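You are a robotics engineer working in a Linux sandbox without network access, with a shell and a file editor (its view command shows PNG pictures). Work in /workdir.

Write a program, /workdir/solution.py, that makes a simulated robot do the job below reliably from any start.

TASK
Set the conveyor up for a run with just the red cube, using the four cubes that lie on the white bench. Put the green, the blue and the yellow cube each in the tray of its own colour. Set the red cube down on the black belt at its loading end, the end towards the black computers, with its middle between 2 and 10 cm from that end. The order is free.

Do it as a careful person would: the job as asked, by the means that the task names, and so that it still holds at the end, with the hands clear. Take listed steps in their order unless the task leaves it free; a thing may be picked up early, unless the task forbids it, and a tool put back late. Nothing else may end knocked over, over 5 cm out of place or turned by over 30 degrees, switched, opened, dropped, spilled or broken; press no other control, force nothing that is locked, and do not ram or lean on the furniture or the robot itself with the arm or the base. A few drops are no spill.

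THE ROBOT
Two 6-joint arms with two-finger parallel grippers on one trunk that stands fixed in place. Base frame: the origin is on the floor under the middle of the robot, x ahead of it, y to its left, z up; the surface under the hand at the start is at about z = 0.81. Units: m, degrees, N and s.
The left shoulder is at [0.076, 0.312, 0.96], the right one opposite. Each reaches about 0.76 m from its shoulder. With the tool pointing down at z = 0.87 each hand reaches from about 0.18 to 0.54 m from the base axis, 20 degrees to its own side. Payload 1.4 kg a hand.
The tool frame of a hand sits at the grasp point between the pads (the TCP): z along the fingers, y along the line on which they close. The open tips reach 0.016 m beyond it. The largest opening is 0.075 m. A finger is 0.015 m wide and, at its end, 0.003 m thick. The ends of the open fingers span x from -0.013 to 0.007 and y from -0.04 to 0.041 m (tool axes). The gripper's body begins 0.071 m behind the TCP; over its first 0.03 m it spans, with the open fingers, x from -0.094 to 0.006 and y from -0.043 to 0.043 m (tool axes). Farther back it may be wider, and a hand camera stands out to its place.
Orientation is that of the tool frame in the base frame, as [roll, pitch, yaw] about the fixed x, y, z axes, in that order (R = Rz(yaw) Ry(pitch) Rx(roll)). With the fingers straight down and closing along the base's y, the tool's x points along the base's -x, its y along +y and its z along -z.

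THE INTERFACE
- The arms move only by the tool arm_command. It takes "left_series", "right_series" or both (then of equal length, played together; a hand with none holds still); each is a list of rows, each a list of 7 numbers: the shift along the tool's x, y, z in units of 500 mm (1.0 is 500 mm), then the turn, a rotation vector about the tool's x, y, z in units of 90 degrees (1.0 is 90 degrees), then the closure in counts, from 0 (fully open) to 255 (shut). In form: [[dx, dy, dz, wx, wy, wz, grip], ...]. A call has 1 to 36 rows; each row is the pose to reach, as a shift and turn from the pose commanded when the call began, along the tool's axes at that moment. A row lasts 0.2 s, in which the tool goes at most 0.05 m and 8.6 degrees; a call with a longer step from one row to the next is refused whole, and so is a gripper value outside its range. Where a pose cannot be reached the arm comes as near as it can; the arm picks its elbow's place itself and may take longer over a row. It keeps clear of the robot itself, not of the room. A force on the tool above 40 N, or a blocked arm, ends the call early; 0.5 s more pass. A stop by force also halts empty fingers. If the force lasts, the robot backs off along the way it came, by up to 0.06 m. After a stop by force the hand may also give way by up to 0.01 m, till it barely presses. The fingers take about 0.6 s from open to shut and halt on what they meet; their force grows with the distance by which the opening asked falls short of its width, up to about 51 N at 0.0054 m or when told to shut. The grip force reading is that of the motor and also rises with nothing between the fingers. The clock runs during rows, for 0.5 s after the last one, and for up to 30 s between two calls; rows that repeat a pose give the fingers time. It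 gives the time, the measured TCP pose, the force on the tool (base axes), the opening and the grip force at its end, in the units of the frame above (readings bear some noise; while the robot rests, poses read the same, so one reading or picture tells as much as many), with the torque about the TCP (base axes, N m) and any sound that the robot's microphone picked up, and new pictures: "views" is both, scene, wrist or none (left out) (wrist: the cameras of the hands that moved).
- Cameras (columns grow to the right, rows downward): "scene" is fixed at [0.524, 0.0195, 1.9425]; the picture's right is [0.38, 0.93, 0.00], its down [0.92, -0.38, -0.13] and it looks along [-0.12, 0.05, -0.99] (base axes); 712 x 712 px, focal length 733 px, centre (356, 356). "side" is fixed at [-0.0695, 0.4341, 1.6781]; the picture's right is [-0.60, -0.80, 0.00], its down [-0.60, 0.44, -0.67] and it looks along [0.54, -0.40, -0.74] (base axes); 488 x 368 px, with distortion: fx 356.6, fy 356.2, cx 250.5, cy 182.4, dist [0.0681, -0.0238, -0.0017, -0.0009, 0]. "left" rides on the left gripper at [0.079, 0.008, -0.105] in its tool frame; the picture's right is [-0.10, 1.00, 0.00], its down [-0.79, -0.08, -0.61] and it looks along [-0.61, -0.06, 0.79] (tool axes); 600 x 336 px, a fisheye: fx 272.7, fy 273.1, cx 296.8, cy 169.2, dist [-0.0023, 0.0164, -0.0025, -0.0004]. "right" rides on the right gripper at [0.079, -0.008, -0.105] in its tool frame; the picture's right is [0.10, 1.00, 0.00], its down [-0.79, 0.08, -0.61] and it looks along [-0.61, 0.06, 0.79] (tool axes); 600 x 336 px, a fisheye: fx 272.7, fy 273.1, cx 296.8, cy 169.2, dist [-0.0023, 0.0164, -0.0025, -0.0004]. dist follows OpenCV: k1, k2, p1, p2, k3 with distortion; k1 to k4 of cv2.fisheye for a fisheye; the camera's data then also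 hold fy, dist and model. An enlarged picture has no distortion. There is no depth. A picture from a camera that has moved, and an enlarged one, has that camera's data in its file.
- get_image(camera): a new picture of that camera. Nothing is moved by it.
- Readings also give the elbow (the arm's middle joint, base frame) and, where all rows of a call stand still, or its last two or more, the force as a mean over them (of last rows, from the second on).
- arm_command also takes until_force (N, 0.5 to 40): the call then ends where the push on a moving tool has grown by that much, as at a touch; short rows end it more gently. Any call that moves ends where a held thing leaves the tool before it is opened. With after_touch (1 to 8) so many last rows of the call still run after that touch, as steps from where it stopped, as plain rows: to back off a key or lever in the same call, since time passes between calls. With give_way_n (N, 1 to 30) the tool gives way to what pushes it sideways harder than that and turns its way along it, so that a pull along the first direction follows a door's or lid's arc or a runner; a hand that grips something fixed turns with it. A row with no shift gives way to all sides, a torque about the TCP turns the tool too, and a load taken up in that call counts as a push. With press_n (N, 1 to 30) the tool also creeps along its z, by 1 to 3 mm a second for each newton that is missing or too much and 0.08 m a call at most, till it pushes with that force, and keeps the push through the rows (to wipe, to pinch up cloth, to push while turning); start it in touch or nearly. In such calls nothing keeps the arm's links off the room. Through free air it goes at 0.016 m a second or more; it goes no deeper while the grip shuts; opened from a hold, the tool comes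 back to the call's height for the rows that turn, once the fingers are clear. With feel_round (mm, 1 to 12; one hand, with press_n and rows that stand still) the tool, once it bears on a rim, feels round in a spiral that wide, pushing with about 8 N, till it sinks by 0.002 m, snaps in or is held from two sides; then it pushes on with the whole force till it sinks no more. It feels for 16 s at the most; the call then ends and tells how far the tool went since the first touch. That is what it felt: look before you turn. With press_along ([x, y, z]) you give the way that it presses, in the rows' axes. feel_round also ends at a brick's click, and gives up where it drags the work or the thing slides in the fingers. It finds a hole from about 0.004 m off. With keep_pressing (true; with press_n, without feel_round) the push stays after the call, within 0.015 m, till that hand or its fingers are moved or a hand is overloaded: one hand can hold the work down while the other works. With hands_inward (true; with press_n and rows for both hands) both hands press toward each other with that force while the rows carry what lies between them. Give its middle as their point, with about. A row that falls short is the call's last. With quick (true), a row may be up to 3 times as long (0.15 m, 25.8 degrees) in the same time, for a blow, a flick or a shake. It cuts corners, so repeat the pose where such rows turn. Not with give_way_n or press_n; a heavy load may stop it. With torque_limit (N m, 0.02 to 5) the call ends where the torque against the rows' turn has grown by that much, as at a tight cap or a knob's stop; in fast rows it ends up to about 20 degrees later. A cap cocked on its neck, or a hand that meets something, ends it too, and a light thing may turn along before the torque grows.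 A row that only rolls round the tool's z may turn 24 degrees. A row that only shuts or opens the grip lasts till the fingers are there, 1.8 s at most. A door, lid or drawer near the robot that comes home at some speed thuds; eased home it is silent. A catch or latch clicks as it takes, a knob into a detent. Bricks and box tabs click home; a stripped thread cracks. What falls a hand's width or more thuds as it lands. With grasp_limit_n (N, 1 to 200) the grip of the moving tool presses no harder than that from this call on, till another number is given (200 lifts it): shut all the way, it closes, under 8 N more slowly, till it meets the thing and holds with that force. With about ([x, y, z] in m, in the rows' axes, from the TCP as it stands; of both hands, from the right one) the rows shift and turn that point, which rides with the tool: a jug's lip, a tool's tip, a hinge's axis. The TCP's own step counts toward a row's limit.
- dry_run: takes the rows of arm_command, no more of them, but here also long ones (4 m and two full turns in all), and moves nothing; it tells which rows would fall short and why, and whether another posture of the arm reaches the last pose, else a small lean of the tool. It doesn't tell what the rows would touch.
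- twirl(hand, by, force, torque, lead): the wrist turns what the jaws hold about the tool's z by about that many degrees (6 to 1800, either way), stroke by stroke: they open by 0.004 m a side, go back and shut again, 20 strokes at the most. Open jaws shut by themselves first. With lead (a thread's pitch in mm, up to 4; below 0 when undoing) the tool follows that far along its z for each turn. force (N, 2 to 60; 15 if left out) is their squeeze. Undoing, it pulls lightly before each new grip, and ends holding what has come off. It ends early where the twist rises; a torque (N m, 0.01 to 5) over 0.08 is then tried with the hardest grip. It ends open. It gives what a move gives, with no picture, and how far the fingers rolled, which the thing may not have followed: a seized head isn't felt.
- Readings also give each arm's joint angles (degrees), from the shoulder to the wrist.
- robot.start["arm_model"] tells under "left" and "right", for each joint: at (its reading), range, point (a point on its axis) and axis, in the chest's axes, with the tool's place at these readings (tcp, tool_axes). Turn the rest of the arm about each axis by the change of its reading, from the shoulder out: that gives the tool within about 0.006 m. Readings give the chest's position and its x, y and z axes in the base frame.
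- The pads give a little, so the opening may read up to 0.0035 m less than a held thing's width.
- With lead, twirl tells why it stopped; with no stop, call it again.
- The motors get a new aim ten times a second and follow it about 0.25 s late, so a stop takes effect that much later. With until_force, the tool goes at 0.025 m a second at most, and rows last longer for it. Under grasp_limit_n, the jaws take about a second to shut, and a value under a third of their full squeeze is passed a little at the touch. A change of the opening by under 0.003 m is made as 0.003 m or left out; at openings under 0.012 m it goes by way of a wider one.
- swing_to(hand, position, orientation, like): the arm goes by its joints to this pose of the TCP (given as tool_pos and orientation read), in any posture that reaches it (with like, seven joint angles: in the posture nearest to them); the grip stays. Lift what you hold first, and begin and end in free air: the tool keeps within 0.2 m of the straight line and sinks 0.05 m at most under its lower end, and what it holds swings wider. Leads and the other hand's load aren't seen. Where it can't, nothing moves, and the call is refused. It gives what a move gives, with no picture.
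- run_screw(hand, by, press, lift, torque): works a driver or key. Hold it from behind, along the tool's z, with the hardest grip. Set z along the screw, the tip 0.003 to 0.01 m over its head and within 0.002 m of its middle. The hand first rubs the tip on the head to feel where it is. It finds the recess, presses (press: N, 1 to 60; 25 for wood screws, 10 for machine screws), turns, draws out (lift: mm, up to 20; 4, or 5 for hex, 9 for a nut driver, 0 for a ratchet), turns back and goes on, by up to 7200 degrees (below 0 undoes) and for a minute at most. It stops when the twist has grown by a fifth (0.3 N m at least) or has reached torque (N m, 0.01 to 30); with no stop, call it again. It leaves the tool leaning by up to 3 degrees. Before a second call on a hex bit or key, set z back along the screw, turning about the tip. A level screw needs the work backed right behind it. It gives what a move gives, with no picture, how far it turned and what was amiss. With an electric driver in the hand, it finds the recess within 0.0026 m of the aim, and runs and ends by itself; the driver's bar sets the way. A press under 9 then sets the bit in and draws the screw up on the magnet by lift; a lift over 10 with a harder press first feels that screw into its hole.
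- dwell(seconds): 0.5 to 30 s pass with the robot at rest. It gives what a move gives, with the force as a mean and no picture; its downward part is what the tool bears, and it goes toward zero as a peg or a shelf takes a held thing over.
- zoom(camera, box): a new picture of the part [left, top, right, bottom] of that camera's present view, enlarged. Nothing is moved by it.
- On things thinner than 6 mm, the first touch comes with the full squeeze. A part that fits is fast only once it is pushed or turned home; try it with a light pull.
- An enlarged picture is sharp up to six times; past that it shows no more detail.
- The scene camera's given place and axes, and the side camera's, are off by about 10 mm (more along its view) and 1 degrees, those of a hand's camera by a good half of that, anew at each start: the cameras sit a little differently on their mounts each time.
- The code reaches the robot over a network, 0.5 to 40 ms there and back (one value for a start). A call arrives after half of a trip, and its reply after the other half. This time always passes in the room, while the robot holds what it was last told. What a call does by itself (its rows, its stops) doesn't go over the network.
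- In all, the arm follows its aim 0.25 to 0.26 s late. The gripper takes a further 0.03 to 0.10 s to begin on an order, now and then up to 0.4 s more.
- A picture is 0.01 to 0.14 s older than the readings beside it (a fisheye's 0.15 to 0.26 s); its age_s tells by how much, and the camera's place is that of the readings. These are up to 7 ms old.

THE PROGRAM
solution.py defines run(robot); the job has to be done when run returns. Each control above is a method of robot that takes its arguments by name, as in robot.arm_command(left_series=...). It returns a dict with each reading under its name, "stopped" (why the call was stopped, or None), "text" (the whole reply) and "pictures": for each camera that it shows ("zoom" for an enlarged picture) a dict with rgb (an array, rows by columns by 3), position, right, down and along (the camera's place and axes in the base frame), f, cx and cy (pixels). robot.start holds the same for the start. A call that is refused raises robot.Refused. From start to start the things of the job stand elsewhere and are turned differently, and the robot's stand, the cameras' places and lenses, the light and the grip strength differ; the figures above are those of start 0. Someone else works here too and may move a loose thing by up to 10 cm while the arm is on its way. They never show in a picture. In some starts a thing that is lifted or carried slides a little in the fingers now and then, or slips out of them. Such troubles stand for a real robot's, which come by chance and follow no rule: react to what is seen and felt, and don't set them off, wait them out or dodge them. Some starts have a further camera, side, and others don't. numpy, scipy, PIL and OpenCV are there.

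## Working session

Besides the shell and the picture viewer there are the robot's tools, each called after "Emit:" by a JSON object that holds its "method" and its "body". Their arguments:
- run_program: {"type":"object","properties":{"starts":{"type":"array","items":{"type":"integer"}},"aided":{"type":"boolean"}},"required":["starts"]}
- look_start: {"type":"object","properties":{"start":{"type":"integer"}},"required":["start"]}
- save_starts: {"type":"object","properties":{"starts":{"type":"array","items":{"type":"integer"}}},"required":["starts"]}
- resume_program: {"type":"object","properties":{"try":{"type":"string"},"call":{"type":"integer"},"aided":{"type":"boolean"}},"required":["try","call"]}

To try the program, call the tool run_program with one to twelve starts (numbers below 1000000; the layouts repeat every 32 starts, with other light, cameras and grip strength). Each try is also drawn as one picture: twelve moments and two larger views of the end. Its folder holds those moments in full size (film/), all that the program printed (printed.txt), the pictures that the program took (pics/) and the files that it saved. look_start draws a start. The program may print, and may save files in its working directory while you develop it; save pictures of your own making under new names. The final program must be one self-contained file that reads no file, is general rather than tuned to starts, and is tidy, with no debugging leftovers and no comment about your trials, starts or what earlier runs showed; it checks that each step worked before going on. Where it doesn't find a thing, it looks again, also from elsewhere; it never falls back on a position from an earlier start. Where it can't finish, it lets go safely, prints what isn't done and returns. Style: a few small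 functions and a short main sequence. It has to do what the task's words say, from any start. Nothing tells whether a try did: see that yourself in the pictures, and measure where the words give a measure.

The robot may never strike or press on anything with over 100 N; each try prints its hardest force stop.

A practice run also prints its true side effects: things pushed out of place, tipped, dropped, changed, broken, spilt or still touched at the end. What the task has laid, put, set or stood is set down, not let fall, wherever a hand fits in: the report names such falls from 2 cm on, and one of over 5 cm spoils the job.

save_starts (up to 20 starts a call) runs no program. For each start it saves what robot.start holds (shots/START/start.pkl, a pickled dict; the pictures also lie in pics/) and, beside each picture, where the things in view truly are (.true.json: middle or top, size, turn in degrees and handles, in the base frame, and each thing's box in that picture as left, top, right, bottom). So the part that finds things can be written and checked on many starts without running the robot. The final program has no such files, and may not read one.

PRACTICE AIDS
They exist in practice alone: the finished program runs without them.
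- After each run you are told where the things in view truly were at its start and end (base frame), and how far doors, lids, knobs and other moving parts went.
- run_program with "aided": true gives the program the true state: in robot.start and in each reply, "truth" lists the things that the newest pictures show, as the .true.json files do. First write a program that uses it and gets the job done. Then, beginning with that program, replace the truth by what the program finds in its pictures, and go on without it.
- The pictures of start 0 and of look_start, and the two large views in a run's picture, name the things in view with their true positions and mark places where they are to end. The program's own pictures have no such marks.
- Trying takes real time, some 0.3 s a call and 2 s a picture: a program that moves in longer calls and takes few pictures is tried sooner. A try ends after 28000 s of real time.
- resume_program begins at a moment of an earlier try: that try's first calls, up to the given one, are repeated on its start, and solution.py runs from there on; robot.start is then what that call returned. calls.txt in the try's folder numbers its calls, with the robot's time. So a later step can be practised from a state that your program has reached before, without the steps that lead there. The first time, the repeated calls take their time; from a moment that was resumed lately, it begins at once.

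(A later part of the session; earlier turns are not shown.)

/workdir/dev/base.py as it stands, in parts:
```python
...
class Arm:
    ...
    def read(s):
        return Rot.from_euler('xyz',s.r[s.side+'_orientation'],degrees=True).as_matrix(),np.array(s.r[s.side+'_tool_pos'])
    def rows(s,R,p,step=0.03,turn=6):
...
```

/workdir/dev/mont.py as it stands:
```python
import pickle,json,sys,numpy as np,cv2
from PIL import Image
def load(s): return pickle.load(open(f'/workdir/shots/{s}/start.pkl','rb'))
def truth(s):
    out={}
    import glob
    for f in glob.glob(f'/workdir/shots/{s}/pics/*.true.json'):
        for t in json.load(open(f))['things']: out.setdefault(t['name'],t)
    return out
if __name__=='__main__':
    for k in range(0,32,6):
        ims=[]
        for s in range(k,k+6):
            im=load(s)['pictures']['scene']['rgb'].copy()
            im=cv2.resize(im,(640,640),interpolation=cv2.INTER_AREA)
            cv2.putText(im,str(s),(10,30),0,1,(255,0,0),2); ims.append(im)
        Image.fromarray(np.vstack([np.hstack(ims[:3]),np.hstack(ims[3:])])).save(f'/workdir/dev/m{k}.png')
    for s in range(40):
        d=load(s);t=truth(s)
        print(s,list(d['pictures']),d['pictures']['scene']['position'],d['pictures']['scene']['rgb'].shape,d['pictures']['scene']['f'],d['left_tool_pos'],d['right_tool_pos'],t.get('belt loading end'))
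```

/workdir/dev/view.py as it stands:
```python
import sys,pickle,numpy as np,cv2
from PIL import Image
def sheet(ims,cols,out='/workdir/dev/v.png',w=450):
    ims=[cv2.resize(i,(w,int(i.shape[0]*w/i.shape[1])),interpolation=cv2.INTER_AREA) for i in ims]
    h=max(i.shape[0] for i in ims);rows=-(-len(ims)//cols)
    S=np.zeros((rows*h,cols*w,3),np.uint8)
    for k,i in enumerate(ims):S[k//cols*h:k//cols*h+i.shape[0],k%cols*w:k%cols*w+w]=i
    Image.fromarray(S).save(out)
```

View /workdir/dev/v.png

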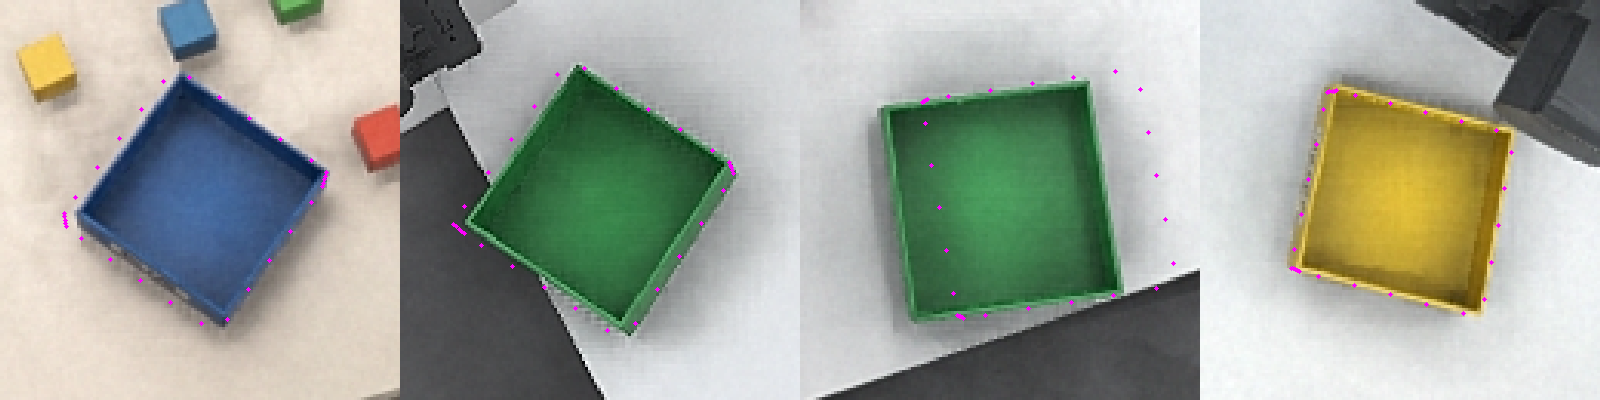

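```bash
cd /workdir/dev && cat > vis.py <<'E'
import itertools
from collections import namedtuple

import cv2
import numpy as np
from scipy.ndimage import map_coordinates
from scipy.spatial.transform import Rotation

BENCH = 0.900
BELT = 0.955
CUBE = np.array([0.025, 0.025, 0.025])
TRAY = np.array([0.095, 0.095, 0.032])
# hue, spread of the hue, least saturation
COLOURS = {"red": (2, 20, 0.30), "yellow": (50, 12, 0.30), "green": (125, 35, 0.20), "blue": (212, 22, 0.25)}
Box = namedtuple("Box", "centre yaw size support tilt")


def project(pic, points):
    d = points - pic["position"]
    depth = np.maximum(d @ pic["along"], 1e-3)
    return np.stack([pic["cx"] + pic["f"] * (d @ pic["right"]) / depth,
                     pic["cy"] + pic["f"] * (d @ pic["down"]) / depth], -1) - 0.5


def sample(image, pixels, outside=0.0):
    return map_coordinates(image, [pixels[..., 1], pixels[..., 0]], order=1, cval=outside)


def balanced(pic):
    rgb = cv2.GaussianBlur(pic["rgb"].astype(np.float32), (0, 0), 0.6)
    grey = rgb.min(2)
    return rgb / np.median(rgb[grey >= np.percentile(grey, 85)], axis=0).clip(1)


def colour_mask(pic, colour):
    hue, sat, val = cv2.split(cv2.cvtColor(balanced(pic), cv2.COLOR_RGB2HSV))
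    middle, spread, least = COLOURS[colour]
    mask = (abs((hue - middle + 180) % 360 - 180) < spread) & (sat > least) & (sat * val > 0.06)
    return cv2.morphologyEx(mask.astype(np.uint8), cv2.MORPH_OPEN, np.ones((3, 3)))


def edge_distance(mask):
    inside, outside = (cv2.distanceTransform(m, cv2.DIST_L2, 5) for m in (mask, 1 - mask))
    return cv2.GaussianBlur(np.where(mask, 0.5 - inside, outside - 0.5).astype(np.float32), (0, 0), 0.8)


def box_edges():
    points, faces = [], []
    for (a, b), i, j in itertools.product(itertools.combinations(np.eye(3), 2), (-1, 1), (-1, 1)):
        points.append([(i * a + j * b + t * np.cross(a, b)) / 2 for t in np.linspace(-0.8, 0.8, 5)])
        faces.append([i * a, j * b])
    return np.array(points), np.array(faces)


EDGE_POINTS, EDGE_FACES = box_edges()


def outline(pic, size, centres, axes):
    eye = np.einsum("nk,nkj->nj", pic["position"] - centres, axes)
    facing = np.einsum("nk,efk->nef", eye, EDGE_FACES) > abs(EDGE_FACES) @ size / 2
    pixels = project(pic, centres[:, None, None] + (EDGE_POINTS * size) @ axes.transpose(0, 2, 1)[:, None])
    weight = (facing[..., 0] != facing[..., 1]) * np.linalg.norm(pixels[:, :, 0] - pixels[:, :, -1], axis=-1)
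    weight = np.repeat(weight, 5, axis=1)
    return pixels.reshape(len(centres), -1, 2), weight / weight.sum(1, keepdims=True)


def pose_axes(poses):
    tilt = Rotation.from_rotvec(poses[:, [4, 5, 3]] * [1, 1, 0], degrees=True)
    return (tilt * Rotation.from_euler("z", poses[:, 3:4], degrees=True)).as_matrix()


def fit_box(pic, mask, size, centres, tilt=4.0):
    centres = centres[sample(mask, project(pic, centres)) > 0]
    if not len(centres):
        return None
    pixel = 1000 * np.linalg.norm(centres.mean(0) - pic["position"]) / pic["f"]
    field = edge_distance(mask) * pixel
    fine = max(0.6, 1.2 * pixel) + 8 * size[0] - 0.2

    def gaps(poses):
        pixels, weight = outline(pic, size, poses[:, :3] / 1000, pose_axes(poses))
        return sample(field, pixels, 1e3), weight

    def refine(pose):
        rest, give = pose * [0, 0, 1, 0, 0, 0], 1 / np.array([1e3, 1e3, 25, 1e3, tilt, tilt])
        for tolerance in np.geomspace(5, fine, 14):
            gap, weight = gaps(pose + 0.1 * np.vstack([np.zeros(6), np.eye(6)]))
            slope = (gap[1:] - gap[0]) / 0.1
            trust = weight[0] / (1 + (gap[0] / tolerance) ** 2) ** 2 * 30 / fine ** 2
            pull = give ** 2 * (pose - rest) * [0, 0, 1, 0, 1, 1]
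            pose = pose - np.linalg.solve(slope * trust @ slope.T + np.diag(give ** 2 + 0.01), slope * trust @ gap[0] + pull)
        gap, weight = gaps(pose[None])
        return Box(pose[:3] / 1000, pose[3] % 90, size, (weight / (1 + (gap / (1.5 * fine)) ** 4)).sum(), pose[4:])

    seeds = []
    for yaw in range(0, 90, 10):
        poses = np.column_stack([centres * 1000, np.tile([yaw, 0, 0], (len(centres), 1))])
        gap, weight = gaps(poses)
        cost = (np.minimum(abs(gap), 6) * weight).sum(1)
        seeds.append((cost.min(), poses[cost.argmin()]))
    return max((refine(pose) for _, pose in sorted(seeds, key=lambda s: s[0])[:4]), key=lambda box: box.support)


def grid(low, high, z, step=0.004):
    x, y = np.meshgrid(*(np.arange(a, b, step) for a, b in zip(low, high)))
    return np.column_stack([x.ravel(), y.ravel(), np.full(x.size, z)])


def on_plane(pic, point, z):
    ray = point - pic["position"]
    return pic["position"] + ray * (z - pic["position"][2]) / ray[2]
E
cat > t_scene.py <<'E'
from vis import *
from mont import *
import time
np.set_printoptions(precision=1,suppress=True,linewidth=200)
t0=time.time();SU={'tray':[],'cube':[]};YE=[];SP=[]
for s in range(40):
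    c=load(s)['pictures']['scene'];t=truth(s);o=f'{s:2d} ';E=[];X=[];bad=False
    for col in COLOURS:
        m=colour_mask(c,col)
        for kind,size in(('tray',TRAY),('cube',CUBE)):
            if kind=='tray' and col=='red':continue
            g=grid([0.3,-0.35],[0.68,0.5],BENCH+size[2]/2)
            f=fit_box(c,m,size,g)
            tr=t[f'{col} {kind}']
            if f is None:o+=' None';continue
            e=(on_plane(c,f.centre,g[0,2])-tr['centre'])[:2]*1000;E.append(e);X.append(tr['centre'][:2])
            ye=(f.yaw-tr['yaw']+45)%90-45;YE.append(ye);SU[kind].append(f.support)
            o+=f" {col[0]}{kind[0]} {f.support:.2f} {ye:3.0f}"
            bad|=abs(ye)>5 or f.support<0.8
    E=np.array(E);m=np.median(E,0);sp=np.linalg.norm(E-m,axis=1);SP+=list(sp)
    if bad or sp.max()>5:print(o,'off',m,'spread',sp.round(0))
print(time.time()-t0,{k:np.percentile(v,[0,5,50]).round(2).tolist() for k,v in SU.items()},np.std(YE),np.percentile(SP,[50,90,100]))
E
python3 t_scene.py
```

```text
 8  rc 0.98   0 yt 0.79   0 yc 0.97   2 gt 0.98   1 gc 0.98   0 bt 1.00  -0 bc 0.99  -4 off [ 14.2 -18. ] spread [1. 1. 0. 2. 1. 1. 1.]
 9  rc 1.00  -1 yt 1.00  -1 yc 1.00  -2 gt 0.96  -1 gc 1.00  -1 bt 1.00  -1 bc 1.00  -0 off [ 1.6 -9.8] spread [4. 4. 2. 7. 3. 4. 0.]
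11  rc 1.00   1 yt 0.98  -0 yc 1.00  -1 gt 0.99  -1 gc 1.00  -2 bt 0.98  -1 bc 1.00   0 off [ 6.5 -4.2] spread [ 4. 13.  6.  8.  2.  6.  1.]
13  rc 1.00   0 yt 0.73   0 yc 1.00  -0 gt 0.92   0 gc 1.00   0 bt 1.00  -1 bc 1.00  -1 off [-16.2  -2.7] spread [2. 2. 1. 3. 1. 1. 0.]
14  rc 1.00  -0 yt 0.78  -0 yc 1.00  -1 gt 1.00   0 gc 0.99  -0 bt 0.98   0 bc 1.00   1 off [-2.9 10.3] spread [0. 1. 0. 1. 0. 1. 0.]
19  rc 1.00   1 yt 0.75  -0 yc 1.00  -0 gt 0.88   0 gc 1.00   1 bt 1.00   1 bc 1.00   1 off [14.3 -8.9] spread [1. 3. 1. 3. 2. 1. 1.]
22  rc 0.99  -1 yt 0.89  -0 yc 0.99  -1 gt 0.86  -0 gc 0.99  -0 bt 0.98   0 bc 0.96  -3 off [ 10.1 -18.4] spread [ 3. 10.  2.  6.  1.  2.  0.]
23  rc 1.00   1 yt 0.93   1 yc 1.00  -0 gt 1.00   1 gc 1.00   0 bt 1.00   1 bc 1.00   1 off [27.2 -5.5] spread [2. 8. 4. 5. 2. 2. 0.]
24  rc 1.00  -2 yt 0.91  -0 yc 1.00   0 gt 0.91  -1 gc 1.00   0 bt 1.00  -0 bc 1.00   0 off [17.5 -6.9] spread [3. 8. 4. 3. 2. 3. 0.]
34  rc 0.99  -1 yt 0.91   1 yc 0.99   1 gt 1.00   1 gc 1.00   1 bt 1.00   1 bc 1.00   1 off [20.7 16.4] spread [4. 3. 0. 7. 3. 4. 0.]
39  rc 1.00  -0 yt 0.70   0 yc 1.00   0 gt 1.00   1 gc 1.00  -1 bt 1.00   0 bc 1.00   1 off [ -4.  -10.4] spread [1. 5. 3. 4. 1. 1. 1.]
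22.80547308921814 {'tray': [0.7, 0.86, 1.0], 'cube': [0.96, 0.99, 1.0]} 0.8994824655437604 [ 1.3  3.7 12.5]
```

```bash
cd /workdir/dev && cat > t_wrist.py <<'E'
from vis import *
import pickle,sys
from scipy.optimize import least_squares
np.set_printoptions(precision=1,suppress=True,linewidth=200)
def true_cam(pic,T):
    "camera pose from all true boxes"
    obs=[]
    for n,t in T.items():
        if not('cube' in n or 'tray' in n):continue
        size=CUBE if 'cube' in n else TRAY;c=np.array(t['centre']);c[2]=BENCH+size[2]/2
        m=colour_mask(pic,n.split()[0])
        b=fit_box(pic,m,size,grid(c[:2]-0.04,c[:2]+0.04,c[2],0.003))
        if b is None or b.support<0.7:continue
        if np.linalg.norm(b.centre-c)>0.05:continue
        px,w=outline(pic,size,b.centre[None],pose_axes(np.array([[0,0,0,b.yaw,*b.tilt]])))
        obs.append((n,size,c,t['yaw'],b,edge_distance(m)))
    return obs
for run in sys.argv[1:]:
  L=pickle.load(open(f'../runs/{run}/log.pkl','rb'))
  T={t['name']:t for t in L[0][1]['truth']}
  for n,r in L:
    if n=='go':last=r
    if n!='zoom':continue
    pic=r['pictures']['zoom']
    side=min(('left','right'),key=lambda s:np.linalg.norm(np.array(last[s+'_tool_pos'])-pic['position']))
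    p=np.array(last[side+'_tool_pos']);R=Rotation.from_euler('xyz',last[side+'_orientation'],degrees=True).as_matrix()
    obs=true_cam(pic,T)
    print(side,(p*1000).round(),'|',' '.join(f"{n[0]}{n.split()[1][0]} s{b.support:.2f} e{(b.centre-c)*1000} y{(b.yaw-yaw+45)%90-45:.1f} t{b.tilt};" for n,size,c,yaw,b,f in obs))
E
python3 t_wrist.py 004_start3 004_start7
```

```text
left [ 422.  280. 1002.] | yc s0.74 e[  4.6   5.  -10.6] y3.3 t[0.3 0.5]; yt s0.92 e[ 0.6 -0.7 -8.5] y3.9 t[0.3 0.1];
left [574. 254. 992.] | yc s1.00 e[ 3.  -8.6 -9. ] y3.2 t[-1.6  0.1];
left [572. 254. 992.] | yc s0.79 e[ 3.8 -9.3 -8.5] y3.3 t[-2.   0.1];
left [574.  56. 993.] | bc s1.00 e[-1.7 -8.  -6.6] y3.2 t[-1.1  1.9]; gc s1.00 e[ 3.2 -9.4 -5.4] y4.3 t[-1.5  0.2];
left [572.  57. 990.] | bc s1.00 e[-1.1 -9.1 -5.4] y2.8 t[-1.9  1.6]; gc s0.80 e[  3.6 -10.4  -3.3] y3.3 t[-2.3  0.4];
left [ 725.   23. 1012.] | 
right [ 421. -280. 1001.] | 
right [497. -60. 994.] | bc s1.00 e[ 11.9  -4.1 -19.4] y0.1 t[-2.4 -0. ]; gc s1.00 e[ 11.1  -6.7 -14.9] y0.8 t[-2.7  0.8]; rc s1.00 e[ 11.   -8.4 -12.2] y1.0 t[-2.5  0.7];
right [494. -60. 991.] | bc s1.00 e[ 13.6  -4.4 -20.3] y0.1 t[-2.  -0.2]; gc s0.98 e[ 11.7  -7.6 -15.5] y0.1 t[-2.9  0.7]; rc s0.93 e[ 11.8  -8.4 -13. ] y1.0 t[-2.3  0.2];
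right [579. -30. 990.] | bc s0.89 e[ 14.4  -7.4 -16.2] y-4.3 t[-0.3 -3.2]; gc s1.00 e[ 11.3 -10.8 -10.1] y0.9 t[-2.5  1.2];
right [576. -31. 989.] | bc s0.92 e[ 13.3  -6.6 -15.9] y-0.8 t[-1.7 -1. ]; gc s1.00 e[ 11.8  -9.2 -11.1] y0.5 t[-3.   1.3];
right [ 724.  -17. 1014.] | 
left [ 422.  281. 1001.] | yc s1.00 e[19.2 -1.  -4.2] y1.4 t[ 0.1 -0.5]; yt s1.00 e[13.9 -1.1 -3.2] y0.1 t[-0.1 -0.4];
left [551. 258. 992.] | yc s1.00 e[15.6 -4.2  2.7] y1.2 t[-0.1 -0.8];
left [549. 257. 992.] | yc s1.00 e[13.8 -4.   4.9] y1.6 t[-0.2 -1.1];
left [562.  79. 993.] | bc s1.00 e[12.8 -9.5  4.1] y0.4 t[-0.5  0.2];
left [559.  80. 989.] | 
left [ 724.   23. 1014.] | 
right [ 420. -280. 1002.] | 
right [486. -31. 993.] | bc s1.00 e[ 7.   8.6 -0.7] y0.8 t[ 0.6 -1.5]; gc s0.98 e[6.4 4.3 1.1] y2.9 t[-0.4  0.2]; rc s1.00 e[4.3 1.  1.9] y2.3 t[0.2 0. ];
right [481. -32. 990.] | bc s1.00 e[ 8.4  8.  -0.2] y0.7 t[ 0.3 -2. ]; gc s0.82 e[7.5 3.7 1.5] y1.9 t[-0.2 -0.3]; rc s1.00 e[5.3 0.8 2. ] y1.7 t[-0.2 -0.5];
right [552. -11. 996.] | bc s0.86 e[ 7.6  1.1 -0.3] y-6.5 t[ 0.  -3.1]; gc s1.00 e[ 6.3 -1.7  1.7] y1.5 t[-0.2  0. ];
right [548. -14. 988.] | bc s0.87 e[9.2 2.8 0.3] y-7.2 t[ 0.1 -3.6]; gc s1.00 e[ 6.8 -1.   2.5] y1.4 t[-0.5 -0.5];
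right [ 724.  -16. 1011.] | 
```

```bash
cd /workdir/dev && cat > t_tips.py <<'E'
from vis import *
from mont import *
from view import sheet
np.set_printoptions(precision=1,suppress=True,linewidth=200)
def undist(p,f=600,n=500):
    K=np.array([[p['f'],0,p['cx']-.5],[0,p['fy'],p['cy']-.5],[0,0,1]]);N=np.array([[f,0,n/2-.5],[0,f,n/2-.5],[0,0,1]])
    m=cv2.fisheye.initUndistortRectifyMap(K,p['dist'],np.eye(3),N,(n,n),cv2.CV_32F)
    return dict(p,rgb=cv2.remap(p['rgb'],*m,cv2.INTER_CUBIC),f=f,cx=n/2,cy=n/2)
ims=[];A=[]
for s in range(40):
    d=load(s);side='left';pic=undist(d['pictures'][side])
    R=Rotation.from_euler('xyz',d[side+'_orientation'],degrees=True).as_matrix();p=np.array(d[side+'_tool_pos']);w=d[side+'_width']
    tips=np.array([[0.0055,k*(w/2+0.0012),0.015] for k in(-1,1)])@R.T+p
    px=project(pic,tips);g=cv2.GaussianBlur(pic['rgb'].astype(np.float32).mean(2),(0,0),1);found=[]
    for u in px:
        l,t=int(u[0]-50),int(u[1]-50);win=g[t:t+120,l:l+100]
        th=(np.percentile(win,8)+np.median(win[:30]))/2
        n,lab,st,_=cv2.connectedComponentsWithStats(cv2.morphologyEx((win<th).astype(np.uint8),cv2.MORPH_OPEN,np.ones((3,3))))
        k=1+st[1:,4].argmax();ys,xs=np.nonzero(lab==k);top=ys<=ys.min()+1
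        found.append([l+xs[top].mean(),t+ys.min()-.5])
    found=np.array(found);mm=np.linalg.norm(tips.mean(0)-pic['position'])*1000/600
    A.append([*((found-px).mean(0)*mm),np.linalg.norm(found[1]-found[0])/np.linalg.norm(px[1]-px[0])*100-100,np.degrees(np.arctan2(*(found[1]-found[0])[::-1])-np.arctan2(*(px[1]-px[0])[::-1]))])
A=np.array(A);print(A.T);print(np.median(A,0),1.48*np.median(abs(A-np.median(A,0)),0))
E
python3 t_tips.py
```

```text
[[ 2.2 -2.2  2.2 -4.6 -4.4 -2.7  7.4  0.7  0.7 -5.  -2.2  0.8 -0.5  0.6  3.4 -4.6  7.8 -2.3  1.   1.3  0.9 -0.8  7.6 -6.2  1.6 -0.3  0.2  7.7 -0.3  7.2 -3.4 -3.   0.4  4.5 -2.5  3.9  2.3 -2.   7.1
   0.9]
 [-2.7 -1.2 -5.1 -6.9 -1.7 -2.6  1.   3.3  4.  -2.6 -1.9  1.5 -7.1 -4.3  7.3 -1.2 -8.9 -6.   2.   7.2  1.4 -1.5 -4.3 -5.6 -4.3 -0.8 -5.  -4.6  0.4  0.1  0.9 -3.4 -2.9 -0.8 -1.9 -1.9 -4.1 -3.6 -0.
   4. ]
 [-2.4  4.6  4.   0.8 -1.9 -3.1  1.  -6.2 -3.6  0.5  7.  10.3  1.   6.4 -9.7  2.9  5.5  6.8  7.8 -0.7  6.2 -2.6  5.7  5.3  4.2  0.9  7.2  1.8 -2.3 -0.6 -2.7 -7.2 -1.3 -6.6 -1.8 -0.4  9.5 20.6  7.2
  -2. ]
 [-0.8  0.5 -0.7  0.3 -0.5  0.3  0.1 -0.3  0.8 -0.5 -0.3  0.2  0.3  0.5  0.2  0.4 -4.   0.6 -0.2 -0.7 -0.4  0.1  0.3  0.2 -0.2  0.5 -0.6 -0.5  0.1 -0.3 -0.1  0.2 -0.1 -0.3 -0.4 -0.5 -0.5 -0.3  0.1
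   0.4]]
[ 0.7 -1.9  0.9 -0.1] [4.2 3.5 5.4 0.5]
```

```bash
cd /workdir/dev && cat > t_belt0.py <<'E'
from vis import *
from mont import *
from view import sheet
ims=[]
for s in [0,3,8,12,17,34]:
    c=load(s)['pictures']['scene'];t=truth(s);A=[];B=[]
    for col in COLOURS:
        m=colour_mask(c,col)
        for kind,size in(('tray',TRAY),('cube',CUBE)):
            if kind=='tray' and col=='red':continue
            g=grid([0.3,-0.35],[0.68,0.5],BENCH+size[2]/2);f=fit_box(c,m,size,g)
            A.append(on_plane(c,f.centre,g[0,2])[:2]);B.append(t[f'{col} {kind}']['centre'][:2])
    M=cv2.estimateAffinePartial2D(np.float32(B),np.float32(A),ransacReprojThreshold=1)[0]
    b=np.array(t['belt loading end']['top']);a=np.radians(-2);ex=np.array([np.cos(a),np.sin(a)]);ey=np.array([-np.sin(a),np.cos(a)])
    u,v=np.meshgrid(np.arange(-.12,.18,.0005),np.arange(-.1,.1,.0005))
    P=b[:2]+u[...,None]*ey+v[...,None]*ex
    P=P@M[:,:2].T+M[:,2]
    px=project(c,np.dstack([P,np.full(u.shape,BELT)])).astype(np.float32)
    im=cv2.remap((255*(c['rgb']/255.)**.6).astype(np.uint8),px[...,0],px[...,1],cv2.INTER_CUBIC)
    for uu in(-.06,0,.06):cv2.line(im,(int((uu+.12)*2000),0),(int((uu+.12)*2000),400),(255,0,255),1)
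    for vv in(-.05,0,.05):cv2.line(im,(0,int((vv+.1)*2000)),(600,int((vv+.1)*2000)),(255,0,255),1)
    ims.append(im)
sheet(ims,3,w=600)
E
python3 t_belt0.py
```

```text
(no output)
```

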